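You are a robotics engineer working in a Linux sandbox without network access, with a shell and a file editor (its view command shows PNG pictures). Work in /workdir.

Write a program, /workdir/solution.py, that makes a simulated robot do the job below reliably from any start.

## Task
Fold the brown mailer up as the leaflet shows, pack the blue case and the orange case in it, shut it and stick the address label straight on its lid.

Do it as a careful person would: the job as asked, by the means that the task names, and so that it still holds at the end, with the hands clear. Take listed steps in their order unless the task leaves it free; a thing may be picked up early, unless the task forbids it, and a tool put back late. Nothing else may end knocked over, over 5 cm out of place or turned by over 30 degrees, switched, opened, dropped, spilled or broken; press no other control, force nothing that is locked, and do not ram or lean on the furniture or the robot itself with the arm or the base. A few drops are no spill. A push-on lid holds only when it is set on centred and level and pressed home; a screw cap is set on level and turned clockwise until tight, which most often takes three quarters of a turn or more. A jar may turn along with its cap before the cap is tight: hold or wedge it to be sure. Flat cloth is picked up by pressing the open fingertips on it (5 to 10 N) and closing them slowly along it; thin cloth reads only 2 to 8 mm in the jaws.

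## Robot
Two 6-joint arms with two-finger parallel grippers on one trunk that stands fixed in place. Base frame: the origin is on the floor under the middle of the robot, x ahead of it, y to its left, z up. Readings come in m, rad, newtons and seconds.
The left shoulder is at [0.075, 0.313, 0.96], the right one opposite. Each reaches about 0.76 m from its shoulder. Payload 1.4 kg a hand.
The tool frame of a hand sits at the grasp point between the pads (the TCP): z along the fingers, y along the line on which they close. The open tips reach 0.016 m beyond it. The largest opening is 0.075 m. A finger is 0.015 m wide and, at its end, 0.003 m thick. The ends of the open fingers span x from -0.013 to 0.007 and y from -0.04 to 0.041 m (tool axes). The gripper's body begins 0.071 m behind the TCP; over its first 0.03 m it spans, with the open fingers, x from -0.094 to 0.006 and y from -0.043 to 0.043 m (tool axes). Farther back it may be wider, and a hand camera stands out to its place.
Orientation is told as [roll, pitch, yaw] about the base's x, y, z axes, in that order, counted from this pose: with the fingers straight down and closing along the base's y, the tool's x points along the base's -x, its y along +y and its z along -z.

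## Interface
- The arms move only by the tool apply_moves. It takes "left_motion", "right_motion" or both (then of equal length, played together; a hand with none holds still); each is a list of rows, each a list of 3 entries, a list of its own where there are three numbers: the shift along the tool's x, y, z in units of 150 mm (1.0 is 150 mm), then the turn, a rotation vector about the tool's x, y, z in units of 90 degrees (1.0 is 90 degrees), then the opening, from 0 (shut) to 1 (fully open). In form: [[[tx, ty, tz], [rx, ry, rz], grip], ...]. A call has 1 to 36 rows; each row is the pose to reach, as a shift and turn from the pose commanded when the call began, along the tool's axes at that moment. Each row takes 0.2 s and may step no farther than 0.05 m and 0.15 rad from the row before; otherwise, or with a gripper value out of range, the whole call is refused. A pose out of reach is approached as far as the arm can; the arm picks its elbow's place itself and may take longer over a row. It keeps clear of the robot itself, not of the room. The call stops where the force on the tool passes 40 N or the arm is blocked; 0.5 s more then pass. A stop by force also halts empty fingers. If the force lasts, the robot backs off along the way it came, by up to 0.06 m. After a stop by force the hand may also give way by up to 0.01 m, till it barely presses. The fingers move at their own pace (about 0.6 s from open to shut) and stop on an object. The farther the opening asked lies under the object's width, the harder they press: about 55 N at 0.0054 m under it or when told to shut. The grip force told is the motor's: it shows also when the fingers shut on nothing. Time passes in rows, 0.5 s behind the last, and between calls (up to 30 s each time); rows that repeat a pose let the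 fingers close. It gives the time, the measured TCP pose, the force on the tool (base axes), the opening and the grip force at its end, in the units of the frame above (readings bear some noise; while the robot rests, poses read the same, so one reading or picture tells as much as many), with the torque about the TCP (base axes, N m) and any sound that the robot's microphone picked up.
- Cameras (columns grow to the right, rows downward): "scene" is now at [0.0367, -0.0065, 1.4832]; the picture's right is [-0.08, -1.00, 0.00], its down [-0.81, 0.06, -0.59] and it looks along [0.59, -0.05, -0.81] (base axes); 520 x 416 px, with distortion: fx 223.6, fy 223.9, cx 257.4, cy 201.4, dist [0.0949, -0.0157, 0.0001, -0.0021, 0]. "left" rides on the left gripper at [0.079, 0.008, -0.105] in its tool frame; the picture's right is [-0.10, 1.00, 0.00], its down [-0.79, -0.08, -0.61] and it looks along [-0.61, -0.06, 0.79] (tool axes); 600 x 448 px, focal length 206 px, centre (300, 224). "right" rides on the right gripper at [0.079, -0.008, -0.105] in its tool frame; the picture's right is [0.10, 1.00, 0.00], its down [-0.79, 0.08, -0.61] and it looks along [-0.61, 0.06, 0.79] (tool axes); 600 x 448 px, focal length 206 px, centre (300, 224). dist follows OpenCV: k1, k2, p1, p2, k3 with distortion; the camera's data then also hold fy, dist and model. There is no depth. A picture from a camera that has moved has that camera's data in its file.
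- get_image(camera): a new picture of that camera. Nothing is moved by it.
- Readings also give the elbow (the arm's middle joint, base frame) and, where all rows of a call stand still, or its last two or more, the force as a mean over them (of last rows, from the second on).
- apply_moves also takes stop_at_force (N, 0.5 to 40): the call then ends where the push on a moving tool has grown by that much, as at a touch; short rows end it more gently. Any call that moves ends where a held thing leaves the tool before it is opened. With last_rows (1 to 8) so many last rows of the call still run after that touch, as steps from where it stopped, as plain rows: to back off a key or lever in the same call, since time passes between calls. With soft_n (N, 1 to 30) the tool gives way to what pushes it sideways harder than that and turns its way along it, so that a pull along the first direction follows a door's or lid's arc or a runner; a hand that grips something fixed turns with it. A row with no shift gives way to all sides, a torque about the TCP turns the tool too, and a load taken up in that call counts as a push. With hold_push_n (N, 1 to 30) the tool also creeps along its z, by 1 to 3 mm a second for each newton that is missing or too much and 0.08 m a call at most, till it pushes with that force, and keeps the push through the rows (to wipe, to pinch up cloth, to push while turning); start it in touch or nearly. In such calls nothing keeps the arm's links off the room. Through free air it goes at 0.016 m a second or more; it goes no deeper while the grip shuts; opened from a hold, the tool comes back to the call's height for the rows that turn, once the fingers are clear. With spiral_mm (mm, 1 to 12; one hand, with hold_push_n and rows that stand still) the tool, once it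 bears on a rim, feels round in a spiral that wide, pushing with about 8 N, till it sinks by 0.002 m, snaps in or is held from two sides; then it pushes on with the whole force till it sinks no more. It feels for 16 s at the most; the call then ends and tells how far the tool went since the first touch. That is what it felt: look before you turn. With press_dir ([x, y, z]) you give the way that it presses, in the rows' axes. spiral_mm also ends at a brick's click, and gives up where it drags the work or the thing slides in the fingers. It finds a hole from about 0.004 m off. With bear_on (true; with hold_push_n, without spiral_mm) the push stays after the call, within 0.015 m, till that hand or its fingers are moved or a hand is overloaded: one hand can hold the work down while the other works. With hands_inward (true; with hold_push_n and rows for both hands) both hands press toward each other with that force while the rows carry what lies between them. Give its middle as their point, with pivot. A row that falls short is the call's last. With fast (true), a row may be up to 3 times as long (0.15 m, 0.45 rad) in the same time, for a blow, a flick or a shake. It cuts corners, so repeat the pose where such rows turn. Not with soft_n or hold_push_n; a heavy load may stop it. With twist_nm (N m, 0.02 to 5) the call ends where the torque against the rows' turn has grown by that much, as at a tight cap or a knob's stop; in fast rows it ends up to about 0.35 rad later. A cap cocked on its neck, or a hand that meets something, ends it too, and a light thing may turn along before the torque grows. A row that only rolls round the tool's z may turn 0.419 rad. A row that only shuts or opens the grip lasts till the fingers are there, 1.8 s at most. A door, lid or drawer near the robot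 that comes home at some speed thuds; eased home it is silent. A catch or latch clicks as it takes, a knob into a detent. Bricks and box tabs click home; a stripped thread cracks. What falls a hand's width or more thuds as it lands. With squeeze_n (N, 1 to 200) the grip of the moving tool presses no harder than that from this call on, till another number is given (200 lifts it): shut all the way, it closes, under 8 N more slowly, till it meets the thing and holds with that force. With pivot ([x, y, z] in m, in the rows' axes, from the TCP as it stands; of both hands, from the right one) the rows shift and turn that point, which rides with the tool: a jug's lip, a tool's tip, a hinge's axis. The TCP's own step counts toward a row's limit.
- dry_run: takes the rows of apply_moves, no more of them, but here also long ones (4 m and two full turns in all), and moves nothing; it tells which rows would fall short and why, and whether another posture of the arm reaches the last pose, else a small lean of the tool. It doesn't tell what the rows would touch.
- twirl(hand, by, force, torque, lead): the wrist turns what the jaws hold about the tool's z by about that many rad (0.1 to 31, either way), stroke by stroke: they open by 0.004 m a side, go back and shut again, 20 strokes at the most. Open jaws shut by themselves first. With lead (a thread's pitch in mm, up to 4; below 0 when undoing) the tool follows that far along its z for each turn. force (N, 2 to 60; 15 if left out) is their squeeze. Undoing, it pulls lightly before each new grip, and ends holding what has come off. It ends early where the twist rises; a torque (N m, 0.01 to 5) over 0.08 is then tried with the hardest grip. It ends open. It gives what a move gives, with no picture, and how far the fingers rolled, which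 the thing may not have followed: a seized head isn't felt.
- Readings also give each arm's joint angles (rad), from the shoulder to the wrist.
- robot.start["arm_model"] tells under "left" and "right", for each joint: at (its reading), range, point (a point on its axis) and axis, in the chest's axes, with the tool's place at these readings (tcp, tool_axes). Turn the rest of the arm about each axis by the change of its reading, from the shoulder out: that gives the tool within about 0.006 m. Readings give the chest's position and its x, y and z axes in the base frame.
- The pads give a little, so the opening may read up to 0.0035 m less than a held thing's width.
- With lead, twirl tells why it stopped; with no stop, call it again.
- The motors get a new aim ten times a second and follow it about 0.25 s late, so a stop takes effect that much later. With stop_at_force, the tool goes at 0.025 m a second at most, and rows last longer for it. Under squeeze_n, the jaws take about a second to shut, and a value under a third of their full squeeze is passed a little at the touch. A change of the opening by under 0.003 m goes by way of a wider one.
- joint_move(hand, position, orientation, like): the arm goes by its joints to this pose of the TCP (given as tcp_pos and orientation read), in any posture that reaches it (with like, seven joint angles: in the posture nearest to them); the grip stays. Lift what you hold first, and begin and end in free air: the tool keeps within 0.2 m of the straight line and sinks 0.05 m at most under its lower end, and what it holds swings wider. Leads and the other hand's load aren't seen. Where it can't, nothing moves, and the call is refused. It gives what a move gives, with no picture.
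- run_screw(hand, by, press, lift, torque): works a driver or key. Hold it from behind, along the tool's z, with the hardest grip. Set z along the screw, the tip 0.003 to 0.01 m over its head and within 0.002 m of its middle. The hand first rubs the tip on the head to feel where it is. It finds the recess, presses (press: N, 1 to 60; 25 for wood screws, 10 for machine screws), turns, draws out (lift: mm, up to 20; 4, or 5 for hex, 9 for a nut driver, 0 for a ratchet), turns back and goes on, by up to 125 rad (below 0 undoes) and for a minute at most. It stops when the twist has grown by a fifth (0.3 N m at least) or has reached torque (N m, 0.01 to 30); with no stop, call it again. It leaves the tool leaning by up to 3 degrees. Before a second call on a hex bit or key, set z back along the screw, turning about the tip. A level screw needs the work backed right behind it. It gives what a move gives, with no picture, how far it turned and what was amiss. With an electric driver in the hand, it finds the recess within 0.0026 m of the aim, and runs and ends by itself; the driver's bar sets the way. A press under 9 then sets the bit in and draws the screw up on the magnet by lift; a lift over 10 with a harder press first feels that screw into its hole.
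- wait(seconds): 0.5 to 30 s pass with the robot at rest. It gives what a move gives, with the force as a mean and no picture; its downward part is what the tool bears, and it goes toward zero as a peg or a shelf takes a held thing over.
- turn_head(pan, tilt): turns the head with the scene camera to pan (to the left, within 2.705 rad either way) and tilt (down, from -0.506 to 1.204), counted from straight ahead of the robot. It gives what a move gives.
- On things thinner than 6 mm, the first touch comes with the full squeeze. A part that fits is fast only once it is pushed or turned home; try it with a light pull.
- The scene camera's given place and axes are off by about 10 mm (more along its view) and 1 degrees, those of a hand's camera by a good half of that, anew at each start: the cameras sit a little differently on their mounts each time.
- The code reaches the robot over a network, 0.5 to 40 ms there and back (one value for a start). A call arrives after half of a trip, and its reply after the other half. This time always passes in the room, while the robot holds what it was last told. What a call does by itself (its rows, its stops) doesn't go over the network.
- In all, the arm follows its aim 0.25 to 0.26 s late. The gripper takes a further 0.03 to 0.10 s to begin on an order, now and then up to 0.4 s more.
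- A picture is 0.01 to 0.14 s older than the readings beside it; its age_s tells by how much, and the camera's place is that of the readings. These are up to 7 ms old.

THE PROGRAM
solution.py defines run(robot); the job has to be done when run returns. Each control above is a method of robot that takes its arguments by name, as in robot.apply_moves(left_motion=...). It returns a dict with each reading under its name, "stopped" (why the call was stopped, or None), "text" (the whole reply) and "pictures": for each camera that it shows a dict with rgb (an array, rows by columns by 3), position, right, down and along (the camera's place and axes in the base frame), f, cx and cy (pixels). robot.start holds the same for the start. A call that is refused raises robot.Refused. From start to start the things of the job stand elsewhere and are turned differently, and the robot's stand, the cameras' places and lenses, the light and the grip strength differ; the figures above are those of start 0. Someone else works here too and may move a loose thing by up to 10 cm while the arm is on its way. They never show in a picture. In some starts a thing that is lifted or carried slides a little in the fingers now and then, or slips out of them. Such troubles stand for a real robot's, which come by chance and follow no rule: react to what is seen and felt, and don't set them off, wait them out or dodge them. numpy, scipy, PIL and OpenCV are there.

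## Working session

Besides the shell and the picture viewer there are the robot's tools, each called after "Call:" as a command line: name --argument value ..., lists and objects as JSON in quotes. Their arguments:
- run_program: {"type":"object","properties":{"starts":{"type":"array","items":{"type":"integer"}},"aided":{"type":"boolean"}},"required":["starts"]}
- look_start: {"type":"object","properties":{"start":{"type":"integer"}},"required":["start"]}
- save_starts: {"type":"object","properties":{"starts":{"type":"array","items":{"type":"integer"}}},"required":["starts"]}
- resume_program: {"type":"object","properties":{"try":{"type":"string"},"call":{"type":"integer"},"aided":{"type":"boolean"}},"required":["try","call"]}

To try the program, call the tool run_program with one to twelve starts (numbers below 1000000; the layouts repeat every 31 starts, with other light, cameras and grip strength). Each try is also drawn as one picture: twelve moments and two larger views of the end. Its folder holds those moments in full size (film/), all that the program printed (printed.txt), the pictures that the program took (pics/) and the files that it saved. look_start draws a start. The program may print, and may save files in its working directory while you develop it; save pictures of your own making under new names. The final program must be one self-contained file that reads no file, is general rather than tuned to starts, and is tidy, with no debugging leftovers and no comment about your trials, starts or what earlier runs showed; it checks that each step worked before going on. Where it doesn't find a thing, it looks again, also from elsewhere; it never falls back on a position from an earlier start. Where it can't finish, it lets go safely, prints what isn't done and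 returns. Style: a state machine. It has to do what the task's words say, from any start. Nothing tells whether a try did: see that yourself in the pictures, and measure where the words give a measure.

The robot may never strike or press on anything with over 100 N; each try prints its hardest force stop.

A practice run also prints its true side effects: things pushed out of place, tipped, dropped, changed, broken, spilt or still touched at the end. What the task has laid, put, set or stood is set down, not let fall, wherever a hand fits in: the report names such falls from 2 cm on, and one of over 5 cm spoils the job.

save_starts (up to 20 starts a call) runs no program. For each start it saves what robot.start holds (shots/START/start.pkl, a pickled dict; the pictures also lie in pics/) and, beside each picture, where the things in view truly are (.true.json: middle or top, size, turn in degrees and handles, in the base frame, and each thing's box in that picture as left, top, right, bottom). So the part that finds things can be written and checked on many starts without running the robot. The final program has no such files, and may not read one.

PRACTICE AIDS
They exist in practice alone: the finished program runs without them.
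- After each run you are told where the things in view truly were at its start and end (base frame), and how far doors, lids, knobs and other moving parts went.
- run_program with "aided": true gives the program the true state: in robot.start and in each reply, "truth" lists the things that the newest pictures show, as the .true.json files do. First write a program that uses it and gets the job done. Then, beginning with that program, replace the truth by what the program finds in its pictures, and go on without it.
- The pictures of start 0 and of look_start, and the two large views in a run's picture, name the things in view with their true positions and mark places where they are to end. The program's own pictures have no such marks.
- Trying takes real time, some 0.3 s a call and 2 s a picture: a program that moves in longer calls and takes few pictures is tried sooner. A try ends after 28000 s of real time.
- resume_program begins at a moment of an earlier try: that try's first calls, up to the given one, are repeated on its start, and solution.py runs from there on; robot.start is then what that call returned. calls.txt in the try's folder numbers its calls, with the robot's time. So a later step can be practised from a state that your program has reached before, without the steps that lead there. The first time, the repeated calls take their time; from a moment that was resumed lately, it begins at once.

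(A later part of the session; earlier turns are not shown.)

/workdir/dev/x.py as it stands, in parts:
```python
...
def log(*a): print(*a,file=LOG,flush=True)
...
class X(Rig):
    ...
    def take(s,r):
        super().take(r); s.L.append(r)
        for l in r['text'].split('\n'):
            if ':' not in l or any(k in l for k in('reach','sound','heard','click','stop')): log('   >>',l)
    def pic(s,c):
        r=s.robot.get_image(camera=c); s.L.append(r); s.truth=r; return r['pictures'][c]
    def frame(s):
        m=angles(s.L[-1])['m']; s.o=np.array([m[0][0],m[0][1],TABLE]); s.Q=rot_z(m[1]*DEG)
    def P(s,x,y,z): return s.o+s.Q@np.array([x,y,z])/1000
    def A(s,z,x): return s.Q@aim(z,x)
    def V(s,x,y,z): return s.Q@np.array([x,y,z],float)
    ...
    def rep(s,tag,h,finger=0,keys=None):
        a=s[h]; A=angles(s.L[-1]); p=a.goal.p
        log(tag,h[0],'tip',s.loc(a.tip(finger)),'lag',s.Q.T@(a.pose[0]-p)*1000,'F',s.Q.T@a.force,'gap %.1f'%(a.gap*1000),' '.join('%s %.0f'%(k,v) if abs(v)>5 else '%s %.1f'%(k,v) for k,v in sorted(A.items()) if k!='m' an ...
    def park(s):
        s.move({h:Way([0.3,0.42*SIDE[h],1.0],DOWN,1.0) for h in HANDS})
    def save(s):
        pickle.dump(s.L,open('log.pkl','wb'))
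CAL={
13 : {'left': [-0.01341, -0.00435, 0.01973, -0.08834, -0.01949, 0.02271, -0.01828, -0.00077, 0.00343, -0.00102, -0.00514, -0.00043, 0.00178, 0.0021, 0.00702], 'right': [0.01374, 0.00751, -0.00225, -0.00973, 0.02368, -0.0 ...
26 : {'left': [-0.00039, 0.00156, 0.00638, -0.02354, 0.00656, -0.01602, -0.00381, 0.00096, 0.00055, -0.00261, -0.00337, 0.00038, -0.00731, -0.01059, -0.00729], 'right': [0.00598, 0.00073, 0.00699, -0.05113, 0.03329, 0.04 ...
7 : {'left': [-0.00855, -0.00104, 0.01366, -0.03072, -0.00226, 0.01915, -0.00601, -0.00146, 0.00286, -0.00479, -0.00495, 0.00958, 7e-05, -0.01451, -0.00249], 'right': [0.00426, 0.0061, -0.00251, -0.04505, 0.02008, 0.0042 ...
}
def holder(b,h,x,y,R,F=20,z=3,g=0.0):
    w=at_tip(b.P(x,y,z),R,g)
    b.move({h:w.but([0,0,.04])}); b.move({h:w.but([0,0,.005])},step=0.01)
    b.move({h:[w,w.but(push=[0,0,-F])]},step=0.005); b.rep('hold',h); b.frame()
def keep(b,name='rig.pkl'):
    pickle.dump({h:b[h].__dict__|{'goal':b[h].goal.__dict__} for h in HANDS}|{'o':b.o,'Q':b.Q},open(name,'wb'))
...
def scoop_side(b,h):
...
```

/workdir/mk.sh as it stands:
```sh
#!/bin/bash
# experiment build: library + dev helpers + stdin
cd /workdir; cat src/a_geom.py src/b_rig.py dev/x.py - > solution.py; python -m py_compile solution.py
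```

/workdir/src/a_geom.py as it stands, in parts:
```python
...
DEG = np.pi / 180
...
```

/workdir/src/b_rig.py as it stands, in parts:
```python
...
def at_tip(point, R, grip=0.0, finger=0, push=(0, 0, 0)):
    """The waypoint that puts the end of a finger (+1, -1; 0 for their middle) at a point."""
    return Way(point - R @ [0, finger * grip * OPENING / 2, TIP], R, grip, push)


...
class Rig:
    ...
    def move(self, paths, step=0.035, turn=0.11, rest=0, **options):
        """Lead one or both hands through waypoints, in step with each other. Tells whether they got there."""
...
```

```bash
cd /workdir; cat $(ls -d runs/* | tail -1)/log.txt
```

```text
hold r tip [56.3 -2.4  3.8] lag [ 1.2 -2.3  0.9] F [ 1.5  0.6 17.3] gap 0.2  m [-1.  0.  1.] (-88.0, 0)
up l tip [-193.6   21.6   17.5] lag [ 2.3 -2.2  0.3] F [-2.3  1.1 -0.6] gap 45.2 liw 3.3 low 5 lwt 3.8 m [0. 0. 1.] (-88.0, 0)
released l tip [-206.6   21.8    7.1] lag [-1.5 -2.1 -0.9] F [0.  0.6 0.5] gap 45.3 liw 1.2 low 0.6 lwt 1.1 m [0. 0. 1.] (-88.0, 0)
in l tip [-192.9   22.3   -0.5] lag [ 2.1 -1.7 -1.8] F [-2.8 -0.7  0. ] gap 45.3 liw 1.2 low 1.1 lwt 1.1 m [0. 0. 1.] (-88.0, 0)
raised l tip [-112.5   24.2   33.3] lag [-6.   0.1 -3.8] F [-2.1 -0.3 -0.2] gap 45.3 liw 2.8 low 51 lwt 4.2 m [0. 0. 1.] (-88.0, 0)
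bent l tip [-91.3  25.1  43.7] lag [-7.1  1.2 -0.5] F [-2.7 -2.6  0.3] gap 60.4 liw 1.3 low 78 lwt 2.0 m [0. 0. 1.] (-88.0, 0)
free l tip [-117.9   23.1   29.1] lag [-2.3 -0.9 -1. ] F [ 0.6  3.6 -0.6] gap 60.5 liw 1.3 low 46 lwt 1.6 m [0. 0. 1.] (-88.0, 0)
out l tip [-198.4   24.9   85.5] lag [-2.1  0.9 -0.7] F [-0.3 -2.4  1. ] gap 0.2 liw 1.3 low 36 lwt 1.2 m [0. 0. 1.] (-88.0, 0)
bent l tip [-75.8  23.   52.8] lag [ 1.1 -1.   5.4] F [-0.1  1.   1.7] gap 0.2 liw 71 low 41 lwt 58 m [2.1 1.9 1. ] (-90.0, 0)
  free l tip [-106.9   24.4   46.3] lag [0.8 0.5 5.8] F [-0.4 -1.   2.5] gap 0.2 liw 71 low 9 lwt 54 m [2.1 1.9 1. ] (-90.0, 0)
bent l tip [-67.4  23.9  51.2] lag [ 1.6 -0.1  5.7] F [-2.  -0.   0.3] gap 0.2 liw 77 low 39 lwt 56 m [2.1 1.9 1. ] (-90.0, 0)
  free l tip [-106.2   24.6   45.3] lag [1.5 0.6 4.9] F [-0.5 -1.7  1.8] gap 0.2 liw 77 low 5 lwt 51 m [2.1 1.9 1. ] (-90.0, 0)
bent l tip [-55.4  25.2  46.1] lag [2.7 1.2 5.7] F [-0.6 -0.9  1.5] gap 0.2 liw 77 low 37 lwt 52 m [2.1 1.9 1. ] (-90.0, 0)
  free l tip [-104.8   27.3   47.3] lag [2.8 3.1 6.7] F [-0.7 -2.4  3.5] gap 0.2 liw 68 lwt 41 m [2.1 1.9 1. ] (-90.0, 0)
  waited l tip [-104.6   27.2   47.6] lag [2.9 3.1 7. ] F [ 0.5 -1.2  2.5] gap 0.2 liw 68 lwt 40 m [2.1 1.9 1. ] (-90.0, 0)
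bent l tip [-48.4  23.6  32.7] lag [ 0.7 -0.4  0.1] F [-0.1 -0.2  0.6] gap 0.2 liw 44 low 11 lwt 30 m [2.1 1.9 1. ] (-90.0, 0)
  free l tip [-107.6   22.6   40.5] lag [ 0.1 -1.4  0.3] F [ 0.5 -2.5  1.9] gap 0.2 liw 36 low 6 lwt 24 m [2.1 1.9 1. ] (-90.0, 0)
bent l tip [-42.6  23.   22.5] lag [-0.4 -1.  -0.2] F [ 0.5 -0.9 -0.7] gap 0.2 liw 36 low 10 lwt 24 m [2.1 1.9 1. ] (-90.0, 0)
  free l tip [-107.7   22.9   40.3] lag [ 0.  -1.1  0. ] F [ 0.3 -0.3  0.8] gap 0.2 liw 36 low 6 lwt 24 m [2.1 1.9 1. ] (-90.0, 0)
```

```bash
cd /workdir; ./mk.sh <<'E'
def run(robot):
    b=X(robot,CAL[13]); b.park(); b.pic('scene'); b.frame(); s=-1; h='left'; f=-s
    holder(b,'right',-s*68,-20,b.A([s*0.8,0.2,-1],[-s,-1,0]),15)
    W=scoop_side(b,h); b.pic('scene')
    mv=lambda *w,**k: b.move({h:list(w)},**k)
    B=lambda t:np.interp(t,[30,60,95,160],[45,30,8,5])
    for top,low in ((70,30),(85,35),(100,35),(115,40),(130,45),(145,50),(160,55)):
        mv(*[W(t,44,B(t),0,1.0,N=0) for t in np.linspace(60,top+8,6)],step=0.008); b.rep('bent',h,f)
        if top==115:
            b.take(robot.wait(seconds=25)); b.rep('  waited',h)
        mv(*[W(t,44,B(t),2,1.0) for t in np.linspace(top,low,6)],step=0.008); b.rep('  free',h,f)
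        if top==130:
            b.take(robot.wait(seconds=25)); b.rep('  waited',h); b.pic('scene')
    keep(b); b.save()
E
```

```text
(no output)
```

Call:
run_program --starts '[13]' --aided true

```text
start 13: the program crashed; ended at 112 s after 29 calls; force stops 0; side effects: pin mailer is still touched; picture: runs/020_start13/film.png
truly, at the start (base frame, m): brown mailer middle [0.431, -0.007, 0.741], turned -88.0 degrees; blue case middle [0.578, 0.268, 0.748], turned 11.0 degrees; brown mailer inside top [0.435, -0.006, 0.743], turned -88.0 degrees; orange case middle [0.593, 0.175, 0.748], turned 90.0 degrees; address label middle [0.512, -0.339, 0.815], turned -79.0 degrees; brown mailer right front ear middle [0.359, -0.11, 0.741], turned to -0.0 degrees (shut 90.0, open 0.0); brown mailer right outer wall middle [0.434, -0.118, 0.741], turned to -0.0 degrees (shut 90.0, open 0.0); brown mailer front wall middle [0.354, -0.009, 0.741], turned to 0.0 degrees (shut 90.0, open 0.0); brown mailer right wall top middle [0.435, -0.148, 0.741], turned to -0.0 degrees (shut 90.0, open 0.0); brown mailer left front ear middle [0.352, 0.092, 0.741], turned to -0.0 degrees (shut 90.0, open 0.0); brown mailer right inner wall middle [0.436, -0.178, 0.741], turned to -0.0 degrees (shut 90.0, open 0.0); brown mailer left inner wall middle [0.426, 0.165, 0.741], turned to -0.0 degrees (shut 90.0, open 0.0); brown mailer left wall top middle [0.427, 0.135, 0.741], turned to -0.0 degrees (shut 90.0, open 0.0); brown mailer left outer wall middle [0.428, 0.104, 0.741], turned to -0.0 degrees (shut 90.0, open 0.0); brown mailer right back ear middle [0.51, -0.106, 0.741], turned to 0.0 degrees (shut 90.0, open 0.0); brown mailer back wall middle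 [0.508, -0.004, 0.741], turned to -0.0 degrees (shut 90.0, open 0.0)
truly, at the end (base frame, m): brown mailer middle [0.432, -0.006, 0.741], turned -89.0 degrees; blue case middle [0.578, 0.268, 0.748], turned 11.0 degrees; brown mailer inside top [0.436, -0.006, 0.743], turned -89.0 degrees; orange case middle [0.593, 0.175, 0.748], turned 90.0 degrees; address label middle [0.512, -0.339, 0.815], turned -79.0 degrees; brown mailer left wall top middle [0.43, 0.104, 0.794], turned to 0.8 degrees (shut 90.0, open 0.0); brown mailer left inner wall middle [0.43, 0.116, 0.821], turned to 0.8 degrees (shut 90.0, open 0.0); brown mailer left outer wall middle [0.43, 0.09, 0.766], turned to 63.0 degrees (shut 90.0, open 0.0); brown mailer right outer wall middle [0.435, -0.117, 0.742], turned to 0.5 degrees (shut 90.0, open 0.0); brown mailer right front ear middle [0.359, -0.109, 0.742], turned to 0.4 degrees (shut 90.0, open 0.0); brown mailer right wall top middle [0.435, -0.148, 0.742], turned to -0.0 degrees (shut 90.0, open 0.0); brown mailer left back ear middle [0.506, 0.097, 0.742], turned to -0.0 degrees (shut 90.0, open 0.0); brown mailer right inner wall middle [0.436, -0.178, 0.742], turned to -0.0 degrees (shut 90.0, open 0.0); brown mailer front wall middle [0.356, -0.008, 0.742], turned to 0.1 degrees (shut 90.0, open 0.0); brown mailer right back ear middle [0.51, -0.106, 0.742], turned to 0.4 degrees (shut 90.0, open 0.0); brown mailer left front ear middle [0.355, 0.093, 0.742], turned to -0.0 degrees (shut 90.0, open 0.0)
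truly, parts that move: brown mailer right front ear turns from 90 (shut) to 0 (open) degrees: -0 at the start, -0 to 0.5 on the way, 0.4 at the end; brown mailer right outer wall turns from 90 (shut) to 0 (open) degrees: -0 at the start, -0 to 0.6 on the way, 0.5 at the end; brown mailer front wall turns from 90 (shut) to 0 (open) degrees: 0 at the start, 0 to 0.1 on the way, 0.1 at the end; brown mailer right wall top turns from 90 (shut) to 0 (open) degrees: -0 at the start, -0 to -0 on the way, -0 at the end; brown mailer left front ear turns from 90 (shut) to 0 (open) degrees: -0 at the start, -0 to -0 on the way, -0 at the end; brown mailer right inner wall turns from 90 (shut) to 0 (open) degrees: -0 at the start, -0 to -0 on the way, -0 at the end; brown mailer left inner wall turns from 90 (shut) to 0 (open) degrees: -0 at the start, -0 to 3.5 on the way, 0.8 at the end; brown mailer left wall top turns from 90 (shut) to 0 (open) degrees: -0 at the start, -0 to 4.8 on the way, 0.8 at the end
Traceback (most recent call last):
  File "solution.py", line 318, in run
    mv(*[W(t,44,B(t),0,1.0,N=0) for t in np.linspace(60,top+8,6)],step=0.008); b.rep('bent',h,f)
    ~~^^^^^^^^^^^^^^^^^^^^^^^^^^^^^^^^^^^^^^^^^^^^^^^^^^^^^^^^^^^^^^^^^^^^^^^
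  File "solution.py", line 315, in <lambda>
    mv=lambda *w,**k: b.move({h:list(w)},**k)
                      ~~~~~~^^^^^^^^^^^^^^^^^
  File "solution.py", line 215, in move
    row = {h: Way(*self[h].order(way[h]), way[h].grip) for h in paths}
                   ~~~~~~~~~~~~~^^^^^^^^
  File "solution.py", line 175, in order
    raise Trouble("a pose is out of the %s arm's reach" % self.hand)
<run_path>.Trouble: a pose is out of the left arm's reach
```

```bash
cd /workdir; cat $(ls -d runs/* | tail -1)/log.txt
```

```text
hold r tip [ 71.1 -22.1   4. ] lag [ 2.9 -2.   1.2] F [ 0.3  0.2 18.4] gap 0.2  m [-1.  0.  1.] (-88.0, 0)
up l tip [-194.    22.    16.2] lag [ 1.9 -1.9 -0.9] F [-1.8  0.4 -0.6] gap 45.5 liw 2.9 low 5 lwt 3.4 m [0. 0. 1.] (-88.0, 0)
released l tip [-206.4   20.6    5.9] lag [-1.3 -3.2 -1.9] F [ 0.6  1.5 -0.6] gap 45.4 liw 1.3 low 0.7 lwt 1.2 m [0. 0. 1.] (-88.0, 0)
in l tip [-192.2   20.7   -0.1] lag [ 2.9 -3.1 -1.5] F [-2.7  0.5  2.2] gap 45.4 liw 1.2 low 1.3 lwt 1.2 m [0. 1. 1.] (-88.0, 0)
raised l tip [-112.9   23.3   32.1] lag [-6.2 -0.7 -4.8] F [-0.9  0.1 -0.7] gap 45.8 liw 3.5 low 50 lwt 4.8 rbe 0.4 rfe 0.4 row 0.6 m [0. 1. 1.] (-89.0, 0)
bent l tip [-100.6   23.7   43. ] lag [-7.6 -0.3 -2.2] F [-2.2 -1.8  0.6] gap 75.3 liw 1.5 low 67 lwt 2.9 rbe 0.4 rfe 0.4 row 0.6 m [0. 1. 1.] (-89.0, 0)
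  free l tip [-124.5   23.6   20.4] lag [-2.1 -0.2 -1.4] F [ 0.  -1.5  0.4] gap 75.3 liw 1.5 low 35 lwt 1.9 rbe 0.4 rfe 0.4 row 0.6 m [0. 1. 1.] (-89.0, 0)
bent l tip [-89.   24.9  46.1] lag [-7.6  0.6 -0.2] F [-3.6 -3.   0. ] gap 75.3 liw 1.3 low 80 lwt 1.9 rbe 0.4 rfe 0.5 row 0.6 m [0. 1. 1.] (-89.0, 0)
  free l tip [-119.7   24.    26.4] lag [ 0.5 -0.2  1.4] F [0.2 0.4 1.2] gap 75.3 liw 1.2 low 40 lwt 1.4 rbe 0.4 rfe 0.5 row 0.6 m [0. 1. 1.] (-89.0, 0)
bent l tip [-77.4  25.4  47. ] lag [-7.3  1.3  2.7] F [-3.  -1.6  1.4] gap 75.3 liw 1.3 low 93 lwt 1.5 rbe 0.4 rfe 0.5 row 0.6 m [0. 1. 1.] (-89.0, 0)
  free l tip [-119.7   24.6   27. ] lag [0.6 0.3 2. ] F [ 0.1 -0.   0.4] gap 75.3 liw 1.2 low 44 lwt 1.2 rbe 0.4 rfe 0.5 row 0.6 m [0. 1. 1.] (-89.0, 0)
bent l tip [-68.3  23.6  42.5] lag [-8.6 -0.4  3.1] F [-3.4 -2.4  1.3] gap 75.3 liw 1.1 low 106 lwt 1.1 rbe 0.4 rfe 0.5 row 0.5 m [0. 1. 1.] (-89.0, 0)
  waited l tip [-29.6  24.   45.6] lag [-7.3 -0.1  2.8] F [-1.7 -0.3  1.6] gap 75.3 liw 1.1 low 107 lwt 1.1 rbe 0.4 rfe 0.4 row 0.5 m [0. 1. 1.] (-89.0, 0)
  free l tip [-118.3   26.4   32.9] lag [-0.2  1.8  4.7] F [-0.2  2.3 -0.3] gap 75.3 liw 1.1 low 62 lwt 1.1 rbe 0.4 rfe 0.4 row 0.5 m [0. 1. 1.] (-89.0, 0)
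bent l tip [-61.3  15.1  29.2] lag [-10.1  -8.2  -3.2] F [-3.3 -2.1  0.4] gap 75.3 liw 1.1 low 124 lwt 1.1 rbe 0.4 rfe 0.4 row 0.5 m [0. 1. 1.] (-89.0, 0)
  free l tip [-116.3   25.1   31.9] lag [-0.8  0.9  0.9] F [ 0.  -2.   0.3] gap 75.3 liw 1.5 low 66 lwt 1.4 rbe 0.4 rfe 0.4 row 0.5 m [0. 1. 1.] (-89.0, 0)
  waited l tip [-86.9  24.6  55. ] lag [-1.2  0.5  0.9] F [-0.1 -0.2 -0.7] gap 75.3 liw 1.4 low 66 lwt 1.4 rbe 0.4 rfe 0.4 row 0.5 m [0. 1. 1.] (-89.0, 0)
bent l tip [-55.   13.4  18.5] lag [-10.2  -9.9  -4.5] F [-0.3 -0.7  1.2] gap 75.3 liw 1.2 low 137 lwt 1.1 rbe 0.4 rfe 0.4 row 0.5 m [0. 1. 1.] (-89.0, 0)
  free l tip [-116.1   15.6   27.7] lag [-2.8 -7.6 -6.4] F [-0.2 -1.6 -0.6] gap 75.3 liw 0.8 low 63 lwt 0.8 rbe 0.4 rfe 0.4 row 0.5 m [0. 1. 1.] (-89.0, 0)
```

```bash
cd /workdir; ./mk.sh <<'E'
def run(robot):
    b=X(robot,CAL[13]); b.park(); b.pic('scene'); b.frame(); s=-1; h='left'; f=-s
    holder(b,'right',-s*68,-20,b.A([s*0.8,0.2,-1],[-s,-1,0]),15)
    W=scoop_side(b,h); b.pic('scene')
    mv=lambda *w,**k: b.move({h:list(w)},**k)
    for top,T in ((100,0),(100,2),(100,6),(100,20),(100,60),(130,0),(130,5),(130,20),(130,60),(100,0),(100,30),(80,30)):
        mv(*[W(t,44,20,0,1.0,N=0) for t in np.linspace(70,top+10,3)],step=0.02); b.rep('bent %d'%T,h,f)
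        while T>0:
            b.take(robot.wait(seconds=min(T,30))); T-=30
        mv(W(top-20,48,20,4,1.0),W(45,52,30,4,1.0),step=0.045); b.rep('  free',h,f)
    keep(b); b.save()
E
```

```text
(no output)
```

Call:
run_program --starts '[13]' --aided true

```text
start 13: the program ran to its end; ended at 294 s after 49 calls; force stops 0; side effects: pin mailer is still touched; picture: runs/021_start13/film.png
truly, at the start (base frame, m): brown mailer middle [0.431, -0.007, 0.741], turned -88.0 degrees; blue case middle [0.578, 0.268, 0.748], turned 11.0 degrees; brown mailer inside top [0.435, -0.006, 0.743], turned -88.0 degrees; orange case middle [0.593, 0.175, 0.748], turned 90.0 degrees; address label middle [0.512, -0.339, 0.815], turned -79.0 degrees; brown mailer right front ear middle [0.359, -0.11, 0.741], turned to -0.0 degrees (shut 90.0, open 0.0); brown mailer right outer wall middle [0.434, -0.118, 0.741], turned to -0.0 degrees (shut 90.0, open 0.0); brown mailer front wall middle [0.354, -0.009, 0.741], turned to 0.0 degrees (shut 90.0, open 0.0); brown mailer right wall top middle [0.435, -0.148, 0.741], turned to -0.0 degrees (shut 90.0, open 0.0); brown mailer left front ear middle [0.352, 0.092, 0.741], turned to -0.0 degrees (shut 90.0, open 0.0); brown mailer right inner wall middle [0.436, -0.178, 0.741], turned to -0.0 degrees (shut 90.0, open 0.0); brown mailer left inner wall middle [0.426, 0.165, 0.741], turned to -0.0 degrees (shut 90.0, open 0.0); brown mailer left wall top middle [0.427, 0.135, 0.741], turned to -0.0 degrees (shut 90.0, open 0.0); brown mailer left outer wall middle [0.428, 0.104, 0.741], turned to -0.0 degrees (shut 90.0, open 0.0); brown mailer right back ear middle [0.51, -0.106, 0.741], turned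 to 0.0 degrees (shut 90.0, open 0.0); brown mailer back wall middle [0.508, -0.004, 0.741], turned to -0.0 degrees (shut 90.0, open 0.0)
truly, at the end (base frame, m): brown mailer middle [0.433, -0.006, 0.741], turned -89.0 degrees; blue case middle [0.578, 0.268, 0.748], turned 11.0 degrees; brown mailer inside top [0.437, -0.006, 0.743], turned -89.0 degrees; orange case middle [0.593, 0.175, 0.748], turned 90.0 degrees; address label middle [0.512, -0.339, 0.815], turned -79.0 degrees; brown mailer left wall top middle [0.432, 0.088, 0.799], turned to 0.8 degrees (shut 90.0, open 0.0); brown mailer left inner wall middle [0.431, 0.093, 0.829], turned to 0.9 degrees (shut 90.0, open 0.0); brown mailer right outer wall middle [0.435, -0.117, 0.742], turned to 0.4 degrees (shut 90.0, open 0.0); brown mailer left outer wall middle [0.432, 0.083, 0.769], turned to 79.3 degrees (shut 90.0, open 0.0); brown mailer right front ear middle [0.359, -0.109, 0.742], turned to 0.4 degrees (shut 90.0, open 0.0); brown mailer right wall top middle [0.435, -0.148, 0.742], turned to -0.0 degrees (shut 90.0, open 0.0); brown mailer left back ear middle [0.507, 0.097, 0.742], turned to -0.0 degrees (shut 90.0, open 0.0); brown mailer right inner wall middle [0.436, -0.178, 0.742], turned to -0.0 degrees (shut 90.0, open 0.0); brown mailer front wall middle [0.356, -0.007, 0.742], turned to 0.1 degrees (shut 90.0, open 0.0); brown mailer right back ear middle [0.51, -0.106, 0.742], turned to 0.3 degrees (shut 90.0, open 0.0); brown mailer left front ear middle [0.356, 0.094, 0.742], turned to -0.0 degrees (shut 90.0, open 0.0)
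truly, parts that move: brown mailer right front ear turns from 90 (shut) to 0 (open) degrees: -0 at the start, -0 to 0.5 on the way, 0.4 at the end; brown mailer right outer wall turns from 90 (shut) to 0 (open) degrees: -0 at the start, -0 to 0.6 on the way, 0.4 at the end; brown mailer front wall turns from 90 (shut) to 0 (open) degrees: 0 at the start, 0 to 0.1 on the way, 0.1 at the end; brown mailer right wall top turns from 90 (shut) to 0 (open) degrees: -0 at the start, -0 to -0 on the way, -0 at the end; brown mailer left front ear turns from 90 (shut) to 0 (open) degrees: -0 at the start, -0 to -0 on the way, -0 at the end; brown mailer right inner wall turns from 90 (shut) to 0 (open) degrees: -0 at the start, -0 to -0 on the way, -0 at the end; brown mailer left inner wall turns from 90 (shut) to 0 (open) degrees: -0 at the start, -0 to 2.8 on the way, 0.9 at the end; brown mailer left wall top turns from 90 (shut) to 0 (open) degrees: -0 at the start, -0.6 to 4.2 on the way, 0.8 at the end
```

```bash
cd /workdir; cut -c1-150 $(ls -d runs/* | tail -1)/log.txt
```

```text
hold r tip [ 69.8 -22.6   3.8] lag [ 1.7 -2.5  0.9] F [ 1.1 -0.1 19.4] gap 0.2  m [-1.  1.  1.] (-88.0, 0)
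up l tip [-194.3   21.9   15.6] lag [ 1.8 -2.  -1.5] F [-2.6 -0.7 -0.2] gap 45.8 liw 2.8 low 5 lwt 3.3 m [0. 0. 1.] (-88.0, 0)
released l tip [-206.7   20.1    5.1] lag [-1.6 -3.7 -2.8] F [-0.5  0.7 -0.2] gap 45.4 liw 1.3 low 0.8 lwt 1.2 m [0. 0. 1.] (-88.0, 0)
in l tip [-192.7   22.2   -0.3] lag [ 2.3 -1.8 -1.6] F [-2.3 -1.6  2.4] gap 45.4 liw 1.3 low 1.1 lwt 1.2 m [0. 0. 1.] (-88.0, 0)
raised l tip [-112.8   23.9   33.7] lag [-6.2 -0.1 -3.2] F [-1.9 -0.6 -1.5] gap 45.8 liw 2.7 low 51 lwt 4.2 rbe 0.5 rfe 0.5 row 0.6 m [0. 0. 2.] (-89.
bent 0 l tip [-78.6  23.7  42.2] lag [-9.8 -0.2 -1.8] F [-2.  -1.8  0.8] gap 74.6 liw 1.1 low 93 lwt -0.5 rbe 0.5 rfe 0.5 row 0.6 m [0. 0. 1.] (-89.0,
  free l tip [-122.5   24.2   34. ] lag [-0.1  0.3 -1.7] F [-0.5  1.6 -0.3] gap 74.5 liw 1.1 low 49 lwt 0.3 rbe 0.5 rfe 0.5 row 0.6 m [0. 0. 1.] (-89.
bent 2 l tip [-75.7  25.1  43.9] lag [-7.2  1.3  0.3] F [-2.9 -0.5 -1.3] gap 74.6 liw 1.2 low 97 lwt -0.6 rbe 0.5 rfe 0.5 row 0.6 m [0. 0. 2.] (-89.0,
  free l tip [-122.3   25.9   35.5] lag [ 0.1  1.9 -0. ] F [-0.3  2.2  0. ] gap 74.5 liw 1.2 low 51 lwt -0.5 rbe 0.5 rfe 0.5 row 0.6 m [0. 0. 1.] (-89
bent 6 l tip [-75.3  24.6  44. ] lag [-7.1  0.7  0.5] F [-2.5 -4.   1.7] gap 74.5 liw 1.2 low 98 lwt 0.3 rbe 0.5 rfe 0.5 row 0.6 m [0. 0. 1.] (-89.0, 
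  free l tip [-122.8   24.8   35.2] lag [-0.3  0.8 -0.4] F [1.2 2.6 0.3] gap 74.5 liw 1.1 low 56 lwt 0.3 rbe 0.4 rfe 0.5 row 0.6 m [0. 0. 1.] (-89.0, 
bent 20 l tip [-75.1  24.1  43.7] lag [-6.8  0.3  0.2] F [-3.6 -3.1  0.5] gap 74.6 liw 1.1 low 98 lwt 0.8 rbe 0.4 rfe 0.5 row 0.6 m [0. 0. 1.] (-89.0,
  free l tip [-123.8   24.3   34.4] lag [-1.4  0.  -1.2] F [-0.3 -0.9  0.6] gap 74.5 liw 1.1 low 57 lwt 0.7 rbe 0.4 rfe 0.5 row 0.6 m [0. 1. 1.] (-89.
bent 60 l tip [-74.9  23.6  44.1] lag [-6.6 -0.3  0.5] F [-1.2 -0.1  0.3] gap 74.6 liw 1.1 low 98 lwt 0.9 rbe 0.4 rfe 0.5 row 0.6 m [0. 1. 1.] (-89.0,
  free l tip [-123.4   25.3   37. ] lag [-1.   1.3  1.4] F [ 1.   2.9 -0.7] gap 74.5 liw 1.1 low 57 lwt 0.8 rbe 0.4 rfe 0.5 row 0.5 m [0. 1. 1.] (-89.
bent 0 l tip [-55.3  24.   32.8] lag [-5.8  0.5  2.4] F [-1.  -2.7  0.9] gap 74.5 liw 1.1 low 129 lwt 0.9 rbe 0.4 rfe 0.5 row 0.5 m [0. 1. 1.] (-89.0,
  free l tip [-123.5   25.    34.4] lag [-1.1  1.  -1.3] F [ 0.2  2.4 -1.4] gap 74.5 liw 1.0 low 62 lwt 0.9 rbe 0.4 rfe 0.5 row 0.5 m [0. 1. 1.] (-89.
bent 5 l tip [-53.9  23.7  32.2] lag [-4.4 -0.1  1.9] F [-1.3 -2.4  0.5] gap 74.5 liw 1.0 low 132 lwt 0.9 rbe 0.4 rfe 0.5 row 0.5 m [0. 1. 1.] (-89.0,
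  free l tip [-122.    25.8   36.3] lag [0.4 1.6 0.8] F [ 0.1  0.8 -0.3] gap 74.5 liw 1.0 low 76 lwt 0.9 rbe 0.4 rfe 0.5 row 0.5 m [0. 1. 1.] (-89.0, 
bent 20 l tip [-54.   23.9  32.7] lag [-4.5 -0.   2.4] F [-1.8 -0.9 -0.3] gap 74.6 liw 1.0 low 131 lwt 0.9 rbe 0.4 rfe 0.5 row 0.5 m [0. 1. 1.] (-89.0
  free l tip [-121.9   25.1   35.3] lag [ 0.5  1.2 -0.3] F [ 0.5  2.3 -0.4] gap 74.5 liw 1.0 low 78 lwt 0.9 rbe 0.4 rfe 0.4 row 0.5 m [0. 1. 1.] (-89.
bent 60 l tip [-53.3  23.2  32. ] lag [-3.9 -0.7  1.8] F [-2.7 -1.8  0.2] gap 74.5 liw 1.0 low 133 lwt 0.9 rbe 0.4 rfe 0.4 row 0.5 m [0. 1. 1.] (-89.0
  free l tip [-122.7   25.6   34.6] lag [-0.3  1.3 -1. ] F [ 0.4  2.4 -0.4] gap 74.5 liw 1.0 low 79 lwt 0.8 rbe 0.4 rfe 0.4 row 0.4 m [0. 1. 1.] (-89.
bent 0 l tip [-71.5  23.3  42. ] lag [-3.6 -0.5 -1.1] F [-1.9 -4.   0.6] gap 74.5 liw 1.0 low 104 lwt 0.8 rbe 0.4 rfe 0.4 row 0.4 m [0. 1. 1.] (-89.0,
  free l tip [-122.1   24.3   35.1] lag [ 0.3  0.4 -0.4] F [-0.3  1.5 -1.1] gap 74.5 liw 0.9 low 79 lwt 0.8 rbe 0.4 rfe 0.4 row 0.4 m [0. 1. 1.] (-89.
bent 30 l tip [-70.3  23.8  43.8] lag [-2.4  0.1  0.6] F [-1.5 -1.7  0.3] gap 74.5 liw 0.9 low 105 lwt 0.8 rbe 0.4 rfe 0.4 row 0.4 m [0. 1. 1.] (-89.0
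  free l tip [-124.6   23.9   36.5] lag [-2.1 -0.1  0.9] F [ 1.2  2.4 -0.8] gap 74.5 liw 0.9 low 79 lwt 0.8 rbe 0.3 rfe 0.4 row 0.4 m [0. 1. 1.] (-89.
bent 30 l tip [-84.3  22.1  45. ] lag [-1.4 -1.6 -0.7] F [-0.3  2.  -0.9] gap 74.5 liw 0.9 low 87 lwt 0.8 rbe 0.3 rfe 0.4 row 0.4 m [0. 1. 1.] (-89.0,
  free l tip [-123.1   25.    35.1] lag [-0.5  0.8 -0.6] F [-0.6 -0.7  0.3] gap 74.5 liw 0.9 low 79 lwt 0.8 rbe 0.3 rfe 0.4 row 0.4 m [0. 1. 1.] (-89.
```

```bash
cd /workdir; ./mk.sh <<'E'
def run(robot):
    b=X(robot,CAL[13]); b.park(); b.pic('scene'); b.frame()
    holder(b,'left',-15,32,b.A([0.8,0.0,-1],[-1,-1,0]),18)
    def W(th,r,beta,off=0,g=0.7,N=0,down=0,x=28):
        t=th*DEG
        R=b.A([0,np.sin(beta*DEG),-np.cos(beta*DEG)],[1,0,0])
        return at_tip(b.P(x,-49.4-r*np.cos(t)-off*np.sin(t),1.5+r*np.sin(t)-off*np.cos(t)),R,g,f,push=b.V(0,N*np.cos(t),-N*np.sin(t)-down))
    f=-1
    mv=lambda *w,**k: b.move({'right':list(w)},**k)
    for B0,follow,N in ((7,1,3),(7,1,6),(7,0.5,4),(7,0,3)):
        log('B0',B0,follow,N)
        mv(W(0,60,B0,-30)); mv(W(0,60,B0,-6),step=0.01); mv(W(0,60,B0,0,down=2),W(0,54,B0,0,N=6,down=3),W(0,54,B0,0,N=N,down=3),step=0.003); b.rep('in','right',f)
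        for th in (6,11,16,21,26):
            mv(W(th,54,B0-follow*th,1,N=N,down=-th*0.07),step=0.003); b.rep('arc %d'%th,'right',f)
        mv(W(12,54,B0-follow*12,N=N),W(12,64,B0),step=0.003); b.rep('released','right',f)
        mv(W(40,64,B0),W(40,45,B0)); mv(W(0,45,B0,down=5),rest=10); mv(W(30,50,B0)); b.rep('flattened','right',f)
    b.save()
E
```

```text
(no output)
```

Call:
run_program --starts '[13]' --aided true

```text
start 13: the program ran to its end; ended at 74 s after 53 calls; force stops 1, the hardest at 40 N; side effects: pin mailer is still touched; picture: runs/022_start13/film.png
truly, at the start (base frame, m): brown mailer middle [0.431, -0.007, 0.741], turned -88.0 degrees; blue case middle [0.578, 0.268, 0.748], turned 11.0 degrees; brown mailer inside top [0.435, -0.006, 0.743], turned -88.0 degrees; orange case middle [0.593, 0.175, 0.748], turned 90.0 degrees; address label middle [0.512, -0.339, 0.815], turned -79.0 degrees; brown mailer right front ear middle [0.359, -0.11, 0.741], turned to -0.0 degrees (shut 90.0, open 0.0); brown mailer right outer wall middle [0.434, -0.118, 0.741], turned to -0.0 degrees (shut 90.0, open 0.0); brown mailer front wall middle [0.354, -0.009, 0.741], turned to 0.0 degrees (shut 90.0, open 0.0); brown mailer right wall top middle [0.435, -0.148, 0.741], turned to -0.0 degrees (shut 90.0, open 0.0); brown mailer left front ear middle [0.352, 0.092, 0.741], turned to -0.0 degrees (shut 90.0, open 0.0); brown mailer right inner wall middle [0.436, -0.178, 0.741], turned to -0.0 degrees (shut 90.0, open 0.0); brown mailer left inner wall middle [0.426, 0.165, 0.741], turned to -0.0 degrees (shut 90.0, open 0.0); brown mailer left wall top middle [0.427, 0.135, 0.741], turned to -0.0 degrees (shut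 90.0, open 0.0); brown mailer left outer wall middle [0.428, 0.104, 0.741], turned to -0.0 degrees (shut 90.0, open 0.0); brown mailer right back ear middle [0.51, -0.106, 0.741], turned to 0.0 degrees (shut 90.0, open 0.0); brown mailer back wall middle [0.508, -0.004, 0.741], turned to -0.0 degrees (shut 90.0, open 0.0)
truly, at the end (base frame, m): brown mailer middle [0.441, -0.008, 0.742], turned -84.0 degrees; blue case middle [0.578, 0.268, 0.748], turned 11.0 degrees; brown mailer inside top [0.445, -0.008, 0.743], turned -84.0 degrees; orange case middle [0.593, 0.175, 0.748], turned 90.0 degrees; address label middle [0.512, -0.339, 0.815], turned -79.0 degrees; brown mailer back wall middle [0.518, -0.001, 0.742], turned to 0.0 degrees (shut 90.0, open 0.0); brown mailer front wall middle [0.365, -0.016, 0.742], turned to -0.1 degrees (shut 90.0, open 0.0); brown mailer left outer wall middle [0.43, 0.102, 0.742], turned to 0.0 degrees (shut 90.0, open 0.0); brown mailer left back ear middle [0.506, 0.1, 0.742], turned to 0.0 degrees (shut 90.0, open 0.0); brown mailer right front ear middle [0.376, -0.117, 0.742], turned to 0.0 degrees (shut 90.0, open 0.0); brown mailer left wall top middle [0.427, 0.133, 0.742], turned to -0.0 degrees (shut 90.0, open 0.0); brown mailer left front ear middle [0.356, 0.085, 0.742], turned to 0.1 degrees (shut 90.0, open 0.0); brown mailer lid middle [0.593, 0.007, 0.742], turned to -0.0 degrees (shut 90.0, open 0.0); brown mailer right back ear middle [0.526, -0.102, 0.742], turned to 0.0 degrees (shut 90.0, open 0.0); brown mailer right outer wall middle [0.452, -0.119, 0.742], turned to 0.1 degrees (shut 90.0, open 0.0); brown mailer left lid wing middle [0.584, 0.098, 0.742], turned to 0.0 degrees (shut 90.0, open 0.0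)
truly, parts that move: brown mailer right front ear turns from 90 (shut) to 0 (open) degrees: -0 at the start, -0 to -0 on the way, 0 at the end; brown mailer right outer wall turns from 90 (shut) to 0 (open) degrees: -0 at the start, -0 to 0.1 on the way, 0.1 at the end; brown mailer front wall turns from 90 (shut) to 0 (open) degrees: 0 at the start, -0.1 to 8.5 on the way, -0.1 at the end; brown mailer right wall top turns from 90 (shut) to 0 (open) degrees: -0 at the start, -0 to -0 on the way, -0 at the end; brown mailer left front ear turns from 90 (shut) to 0 (open) degrees: -0 at the start, -0 to 0.1 on the way, 0.1 at the end; brown mailer right inner wall turns from 90 (shut) to 0 (open) degrees: -0 at the start, -0 to -0 on the way, -0 at the end; brown mailer left inner wall turns from 90 (shut) to 0 (open) degrees: -0 at the start, -0 to -0 on the way, -0 at the end; brown mailer left wall top turns from 90 (shut) to 0 (open) degrees: -0 at the start, -0 to -0 on the way, -0 at the end
```

```bash
cd /workdir; cut -c1-150 $(ls -d runs/* | tail -1)/log.txt
```

```text
hold l tip [-17.9  29.2   2.9] lag [-2.7 -2.8  0. ] F [-1.8 -0.2 20.5] gap 0.0  m [0. 0. 1.] (-88.0, 0)
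B0 7 1 3
in r tip [  30.3 -107.7    1.7] lag [ 2.2 -4.4  0.3] F [-0.6 -2.9  3.9] gap 52.8  m [0. 0. 1.] (-88.0, 0)
arc 6 r tip [  30.5 -107.6    4.6] lag [ 2.4 -4.2 -1.2] F [ 1.2 -4.4  0.8] gap 52.6 fw 2.4 m [0. 0. 1.] (-88.0, 0)
arc 11 r tip [  30.6 -107.5    8.1] lag [ 2.3 -4.7 -2.3] F [ 0.9 -3.6 -1.2] gap 52.7 fw 6 m [0. 0. 1.] (-88.0, 0)
arc 16 r tip [ 25.6 -89.7  15.5] lag [-2.2 11.1 -0.6] F [ 0.5 -1.4 -0.4] gap 52.8 fw 0.3 m [0. 0. 1.] (-88.0, 0)
arc 21 r tip [ 23.8 -81.4  22.5] lag [-3.7 17.2  1.1] F [ 0.4 -0.5  0.7] gap 52.8 fw 0.3 m [0. 0. 1.] (-88.0, 0)
arc 26 r tip [ 24.1 -81.   24.8] lag [-3.3 15.9 -0.6] F [ 0.3 -2.3  0.1] gap 52.8 fw 0.3 m [0. 0. 1.] (-88.0, 0)
released r tip [  28.7 -112.4   14.8] lag [ 0.8 -0.5  0.1] F [0.4 0.5 0.8] gap 52.8 fw 0.3 m [0. 0. 1.] (-88.0, 0)
flattened r tip [ 28.1 -91.9  28.4] lag [0.1 0.6 1.7] F [ 1.6 -1.4  0.1] gap 52.8  m [0. 0. 1.] (-88.0, 0)
B0 7 1 6
in r tip [  31.  -106.     1.6] lag [ 2.7 -2.5  0. ] F [ 0.7 -7.7  3.1] gap 52.1  m [0. 1. 1.] (-88.0, 0)
arc 6 r tip [  31.3 -105.8    4. ] lag [ 3.1 -2.4 -1.9] F [ 0.5 -6.4 -0.7] gap 52.5 fw 1.7 m [0. 1. 1.] (-88.0, 0)
arc 11 r tip [  31.7 -105.4    7.2] lag [ 3.5 -2.7 -3.4] F [ 1.3 -5.7 -1. ] gap 52.6 fw 4.7 m [0. 1. 1.] (-88.0, 0)
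arc 16 r tip [  32.4 -104.6   11.1] lag [ 4.2 -2.7 -4.1] F [ 2.5 -6.7 -0.4] gap 52.5 fw 8 m [0.1 2.  1. ] (-87.0, 0)
arc 21 r tip [ 24.3 -73.4  17.5] lag [-3.1 24.8 -4.3] F [ 0.9 -0.   0.3] gap 52.9  m [0.1 3.  1. ] (-87.0, 0)
   >> the right forearm leant on something, up to 4 N
arc 26 r tip [ 22.  -65.8  25.6] lag [-4.8 29.7 -1.2] F [ 1.3 -2.2 -0.1] gap 52.9  m [0.1 3.  1. ] (-87.0, 0)
released r tip [  27.8 -112.9   13.4] lag [-0.1 -1.1 -1.5] F [-0.5  0.1 -0.6] gap 52.9  m [0.1 3.  1. ] (-87.0, 0)
flattened r tip [ 28.5 -90.9  29. ] lag [0.3 1.5 2.1] F [ 0.7 -0.7 -1.4] gap 52.9  m [0.1 3.  1. ] (-87.0, 0)
B0 7 0.5 4
in r tip [  28.5 -104.7    1.6] lag [ 0.5 -1.5 -0.1] F [-0.3 -2.8  3.2] gap 52.6  m [0.1 3.  1. ] (-87.0, 0)
arc 6 r tip [  28.4 -104.     5.6] lag [ 0.6 -0.8 -0.6] F [ 1.7 -4.1 -0.5] gap 52.6 fw 3.5 m [0.1 3.  1. ] (-87.0, 0)
arc 11 r tip [  28.2 -103.7    8.3] lag [ 0.3 -1.4 -2.6] F [ 0.3 -3.3 -0.8] gap 52.8 fw 6 m [0.1 3.  1. ] (-87.0, 0)
arc 16 r tip [ 25.6 -85.5  16.8] lag [-2.3 15.  -0.1] F [ 0.8  0.5 -1. ] gap 53.0  m [0.1 3.  1. ] (-87.0, 0)
arc 21 r tip [ 21.8 -75.8  25.5] lag [-5.7 22.6  3.2] F [ 2.2 -2.3  1. ] gap 53.0  m [0.1 3.  1. ] (-87.0, 0)
arc 26 r tip [ 22.7 -73.9  29.5] lag [-4.9 22.6  2.9] F [ 0.3 -0.3 -0.1] gap 53.0  m [0.1 3.  1. ] (-87.0, 0)
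released r tip [  29.2 -111.9   14.5] lag [ 1.3 -0.3 -0.5] F [-0.9  0.9 -0.9] gap 53.0  m [0.1 3.  1. ] (-87.0, 0)
   >> stops so far: 1, the hardest at 40 N
   >> stopped in row 3 (right hand): the force on the tool passed its limit at 40 N (the readings are from after the stop); the commanded pose is now 
   >> stops so far: 1, the hardest at 40 N
flattened r tip [ 26.7 -92.2  26.7] lag [-1.3  0.2  0.2] F [-0.  -0.2 -0.3] gap 53.0  m [1.1 3.  2. ] (-87.0, 0)
B0 7 0 3
   >> stops so far: 1, the hardest at 40 N
   >> stops so far: 1, the hardest at 40 N
   >> stops so far: 1, the hardest at 40 N
in r tip [ 23.3 -88.1   4.2] lag [-4.5 14.4  1.2] F [-1.4  1.3  2.5] gap 52.9  m [ 1.3 10.   2. ] (-84.0, 0)
   >> stops so far: 1, the hardest at 40 N
arc 6 r tip [ 22.  -86.   13.9] lag [-5.8 16.4  5.9] F [-0.3  0.8 -0.5] gap 52.6  m [ 1.3 10.   2. ] (-84.0, 0)
   >> stops so far: 1, the hardest at 40 N
arc 11 r tip [ 21.4 -85.1  18.7] lag [-6.4 16.7  5.9] F [ 0.1 -0.4 -0.9] gap 52.6  m [ 1.3 10.   2. ] (-84.0, 0)
   >> stops so far: 1, the hardest at 40 N
arc 16 r tip [ 22.  -83.7  22.7] lag [-5.9 17.1  5.3] F [ 0.6 -1.  -0.3] gap 52.6  m [ 1.3 10.   2. ] (-84.0, 0)
   >> stops so far: 1, the hardest at 40 N
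arc 21 r tip [ 22.5 -81.8  28.3] lag [-5.3 17.6  6.5] F [-0.5  1.1 -0.3] gap 52.6  m [ 1.3 10.   2. ] (-84.0, 0)
   >> stops so far: 1, the hardest at 40 N
arc 26 r tip [ 23.5 -81.5  31.9] lag [-4.4 16.1  5.8] F [-0.2  0.5 -0.9] gap 52.6  m [ 1.3 10.   2. ] (-84.0, 0)
   >> stops so far: 1, the hardest at 40 N
released r tip [  28.6 -111.7   14.1] lag [ 0.6  0.3 -0.6] F [-0.3  0.8  1.6] gap 52.6  m [ 1.3 10.   2. ] (-84.0, 0)
   >> stops so far: 1, the hardest at 40 N
   >> stops so far: 1, the hardest at 40 N
   >> stops so far: 1, the hardest at 40 N
flattened r tip [ 28.4 -90.1  28.3] lag [0.3 2.5 1.6] F [-1.4  1.2  0.2] gap 52.6  m [ 1.3 10.   2. ] (-84.0, 0)
```

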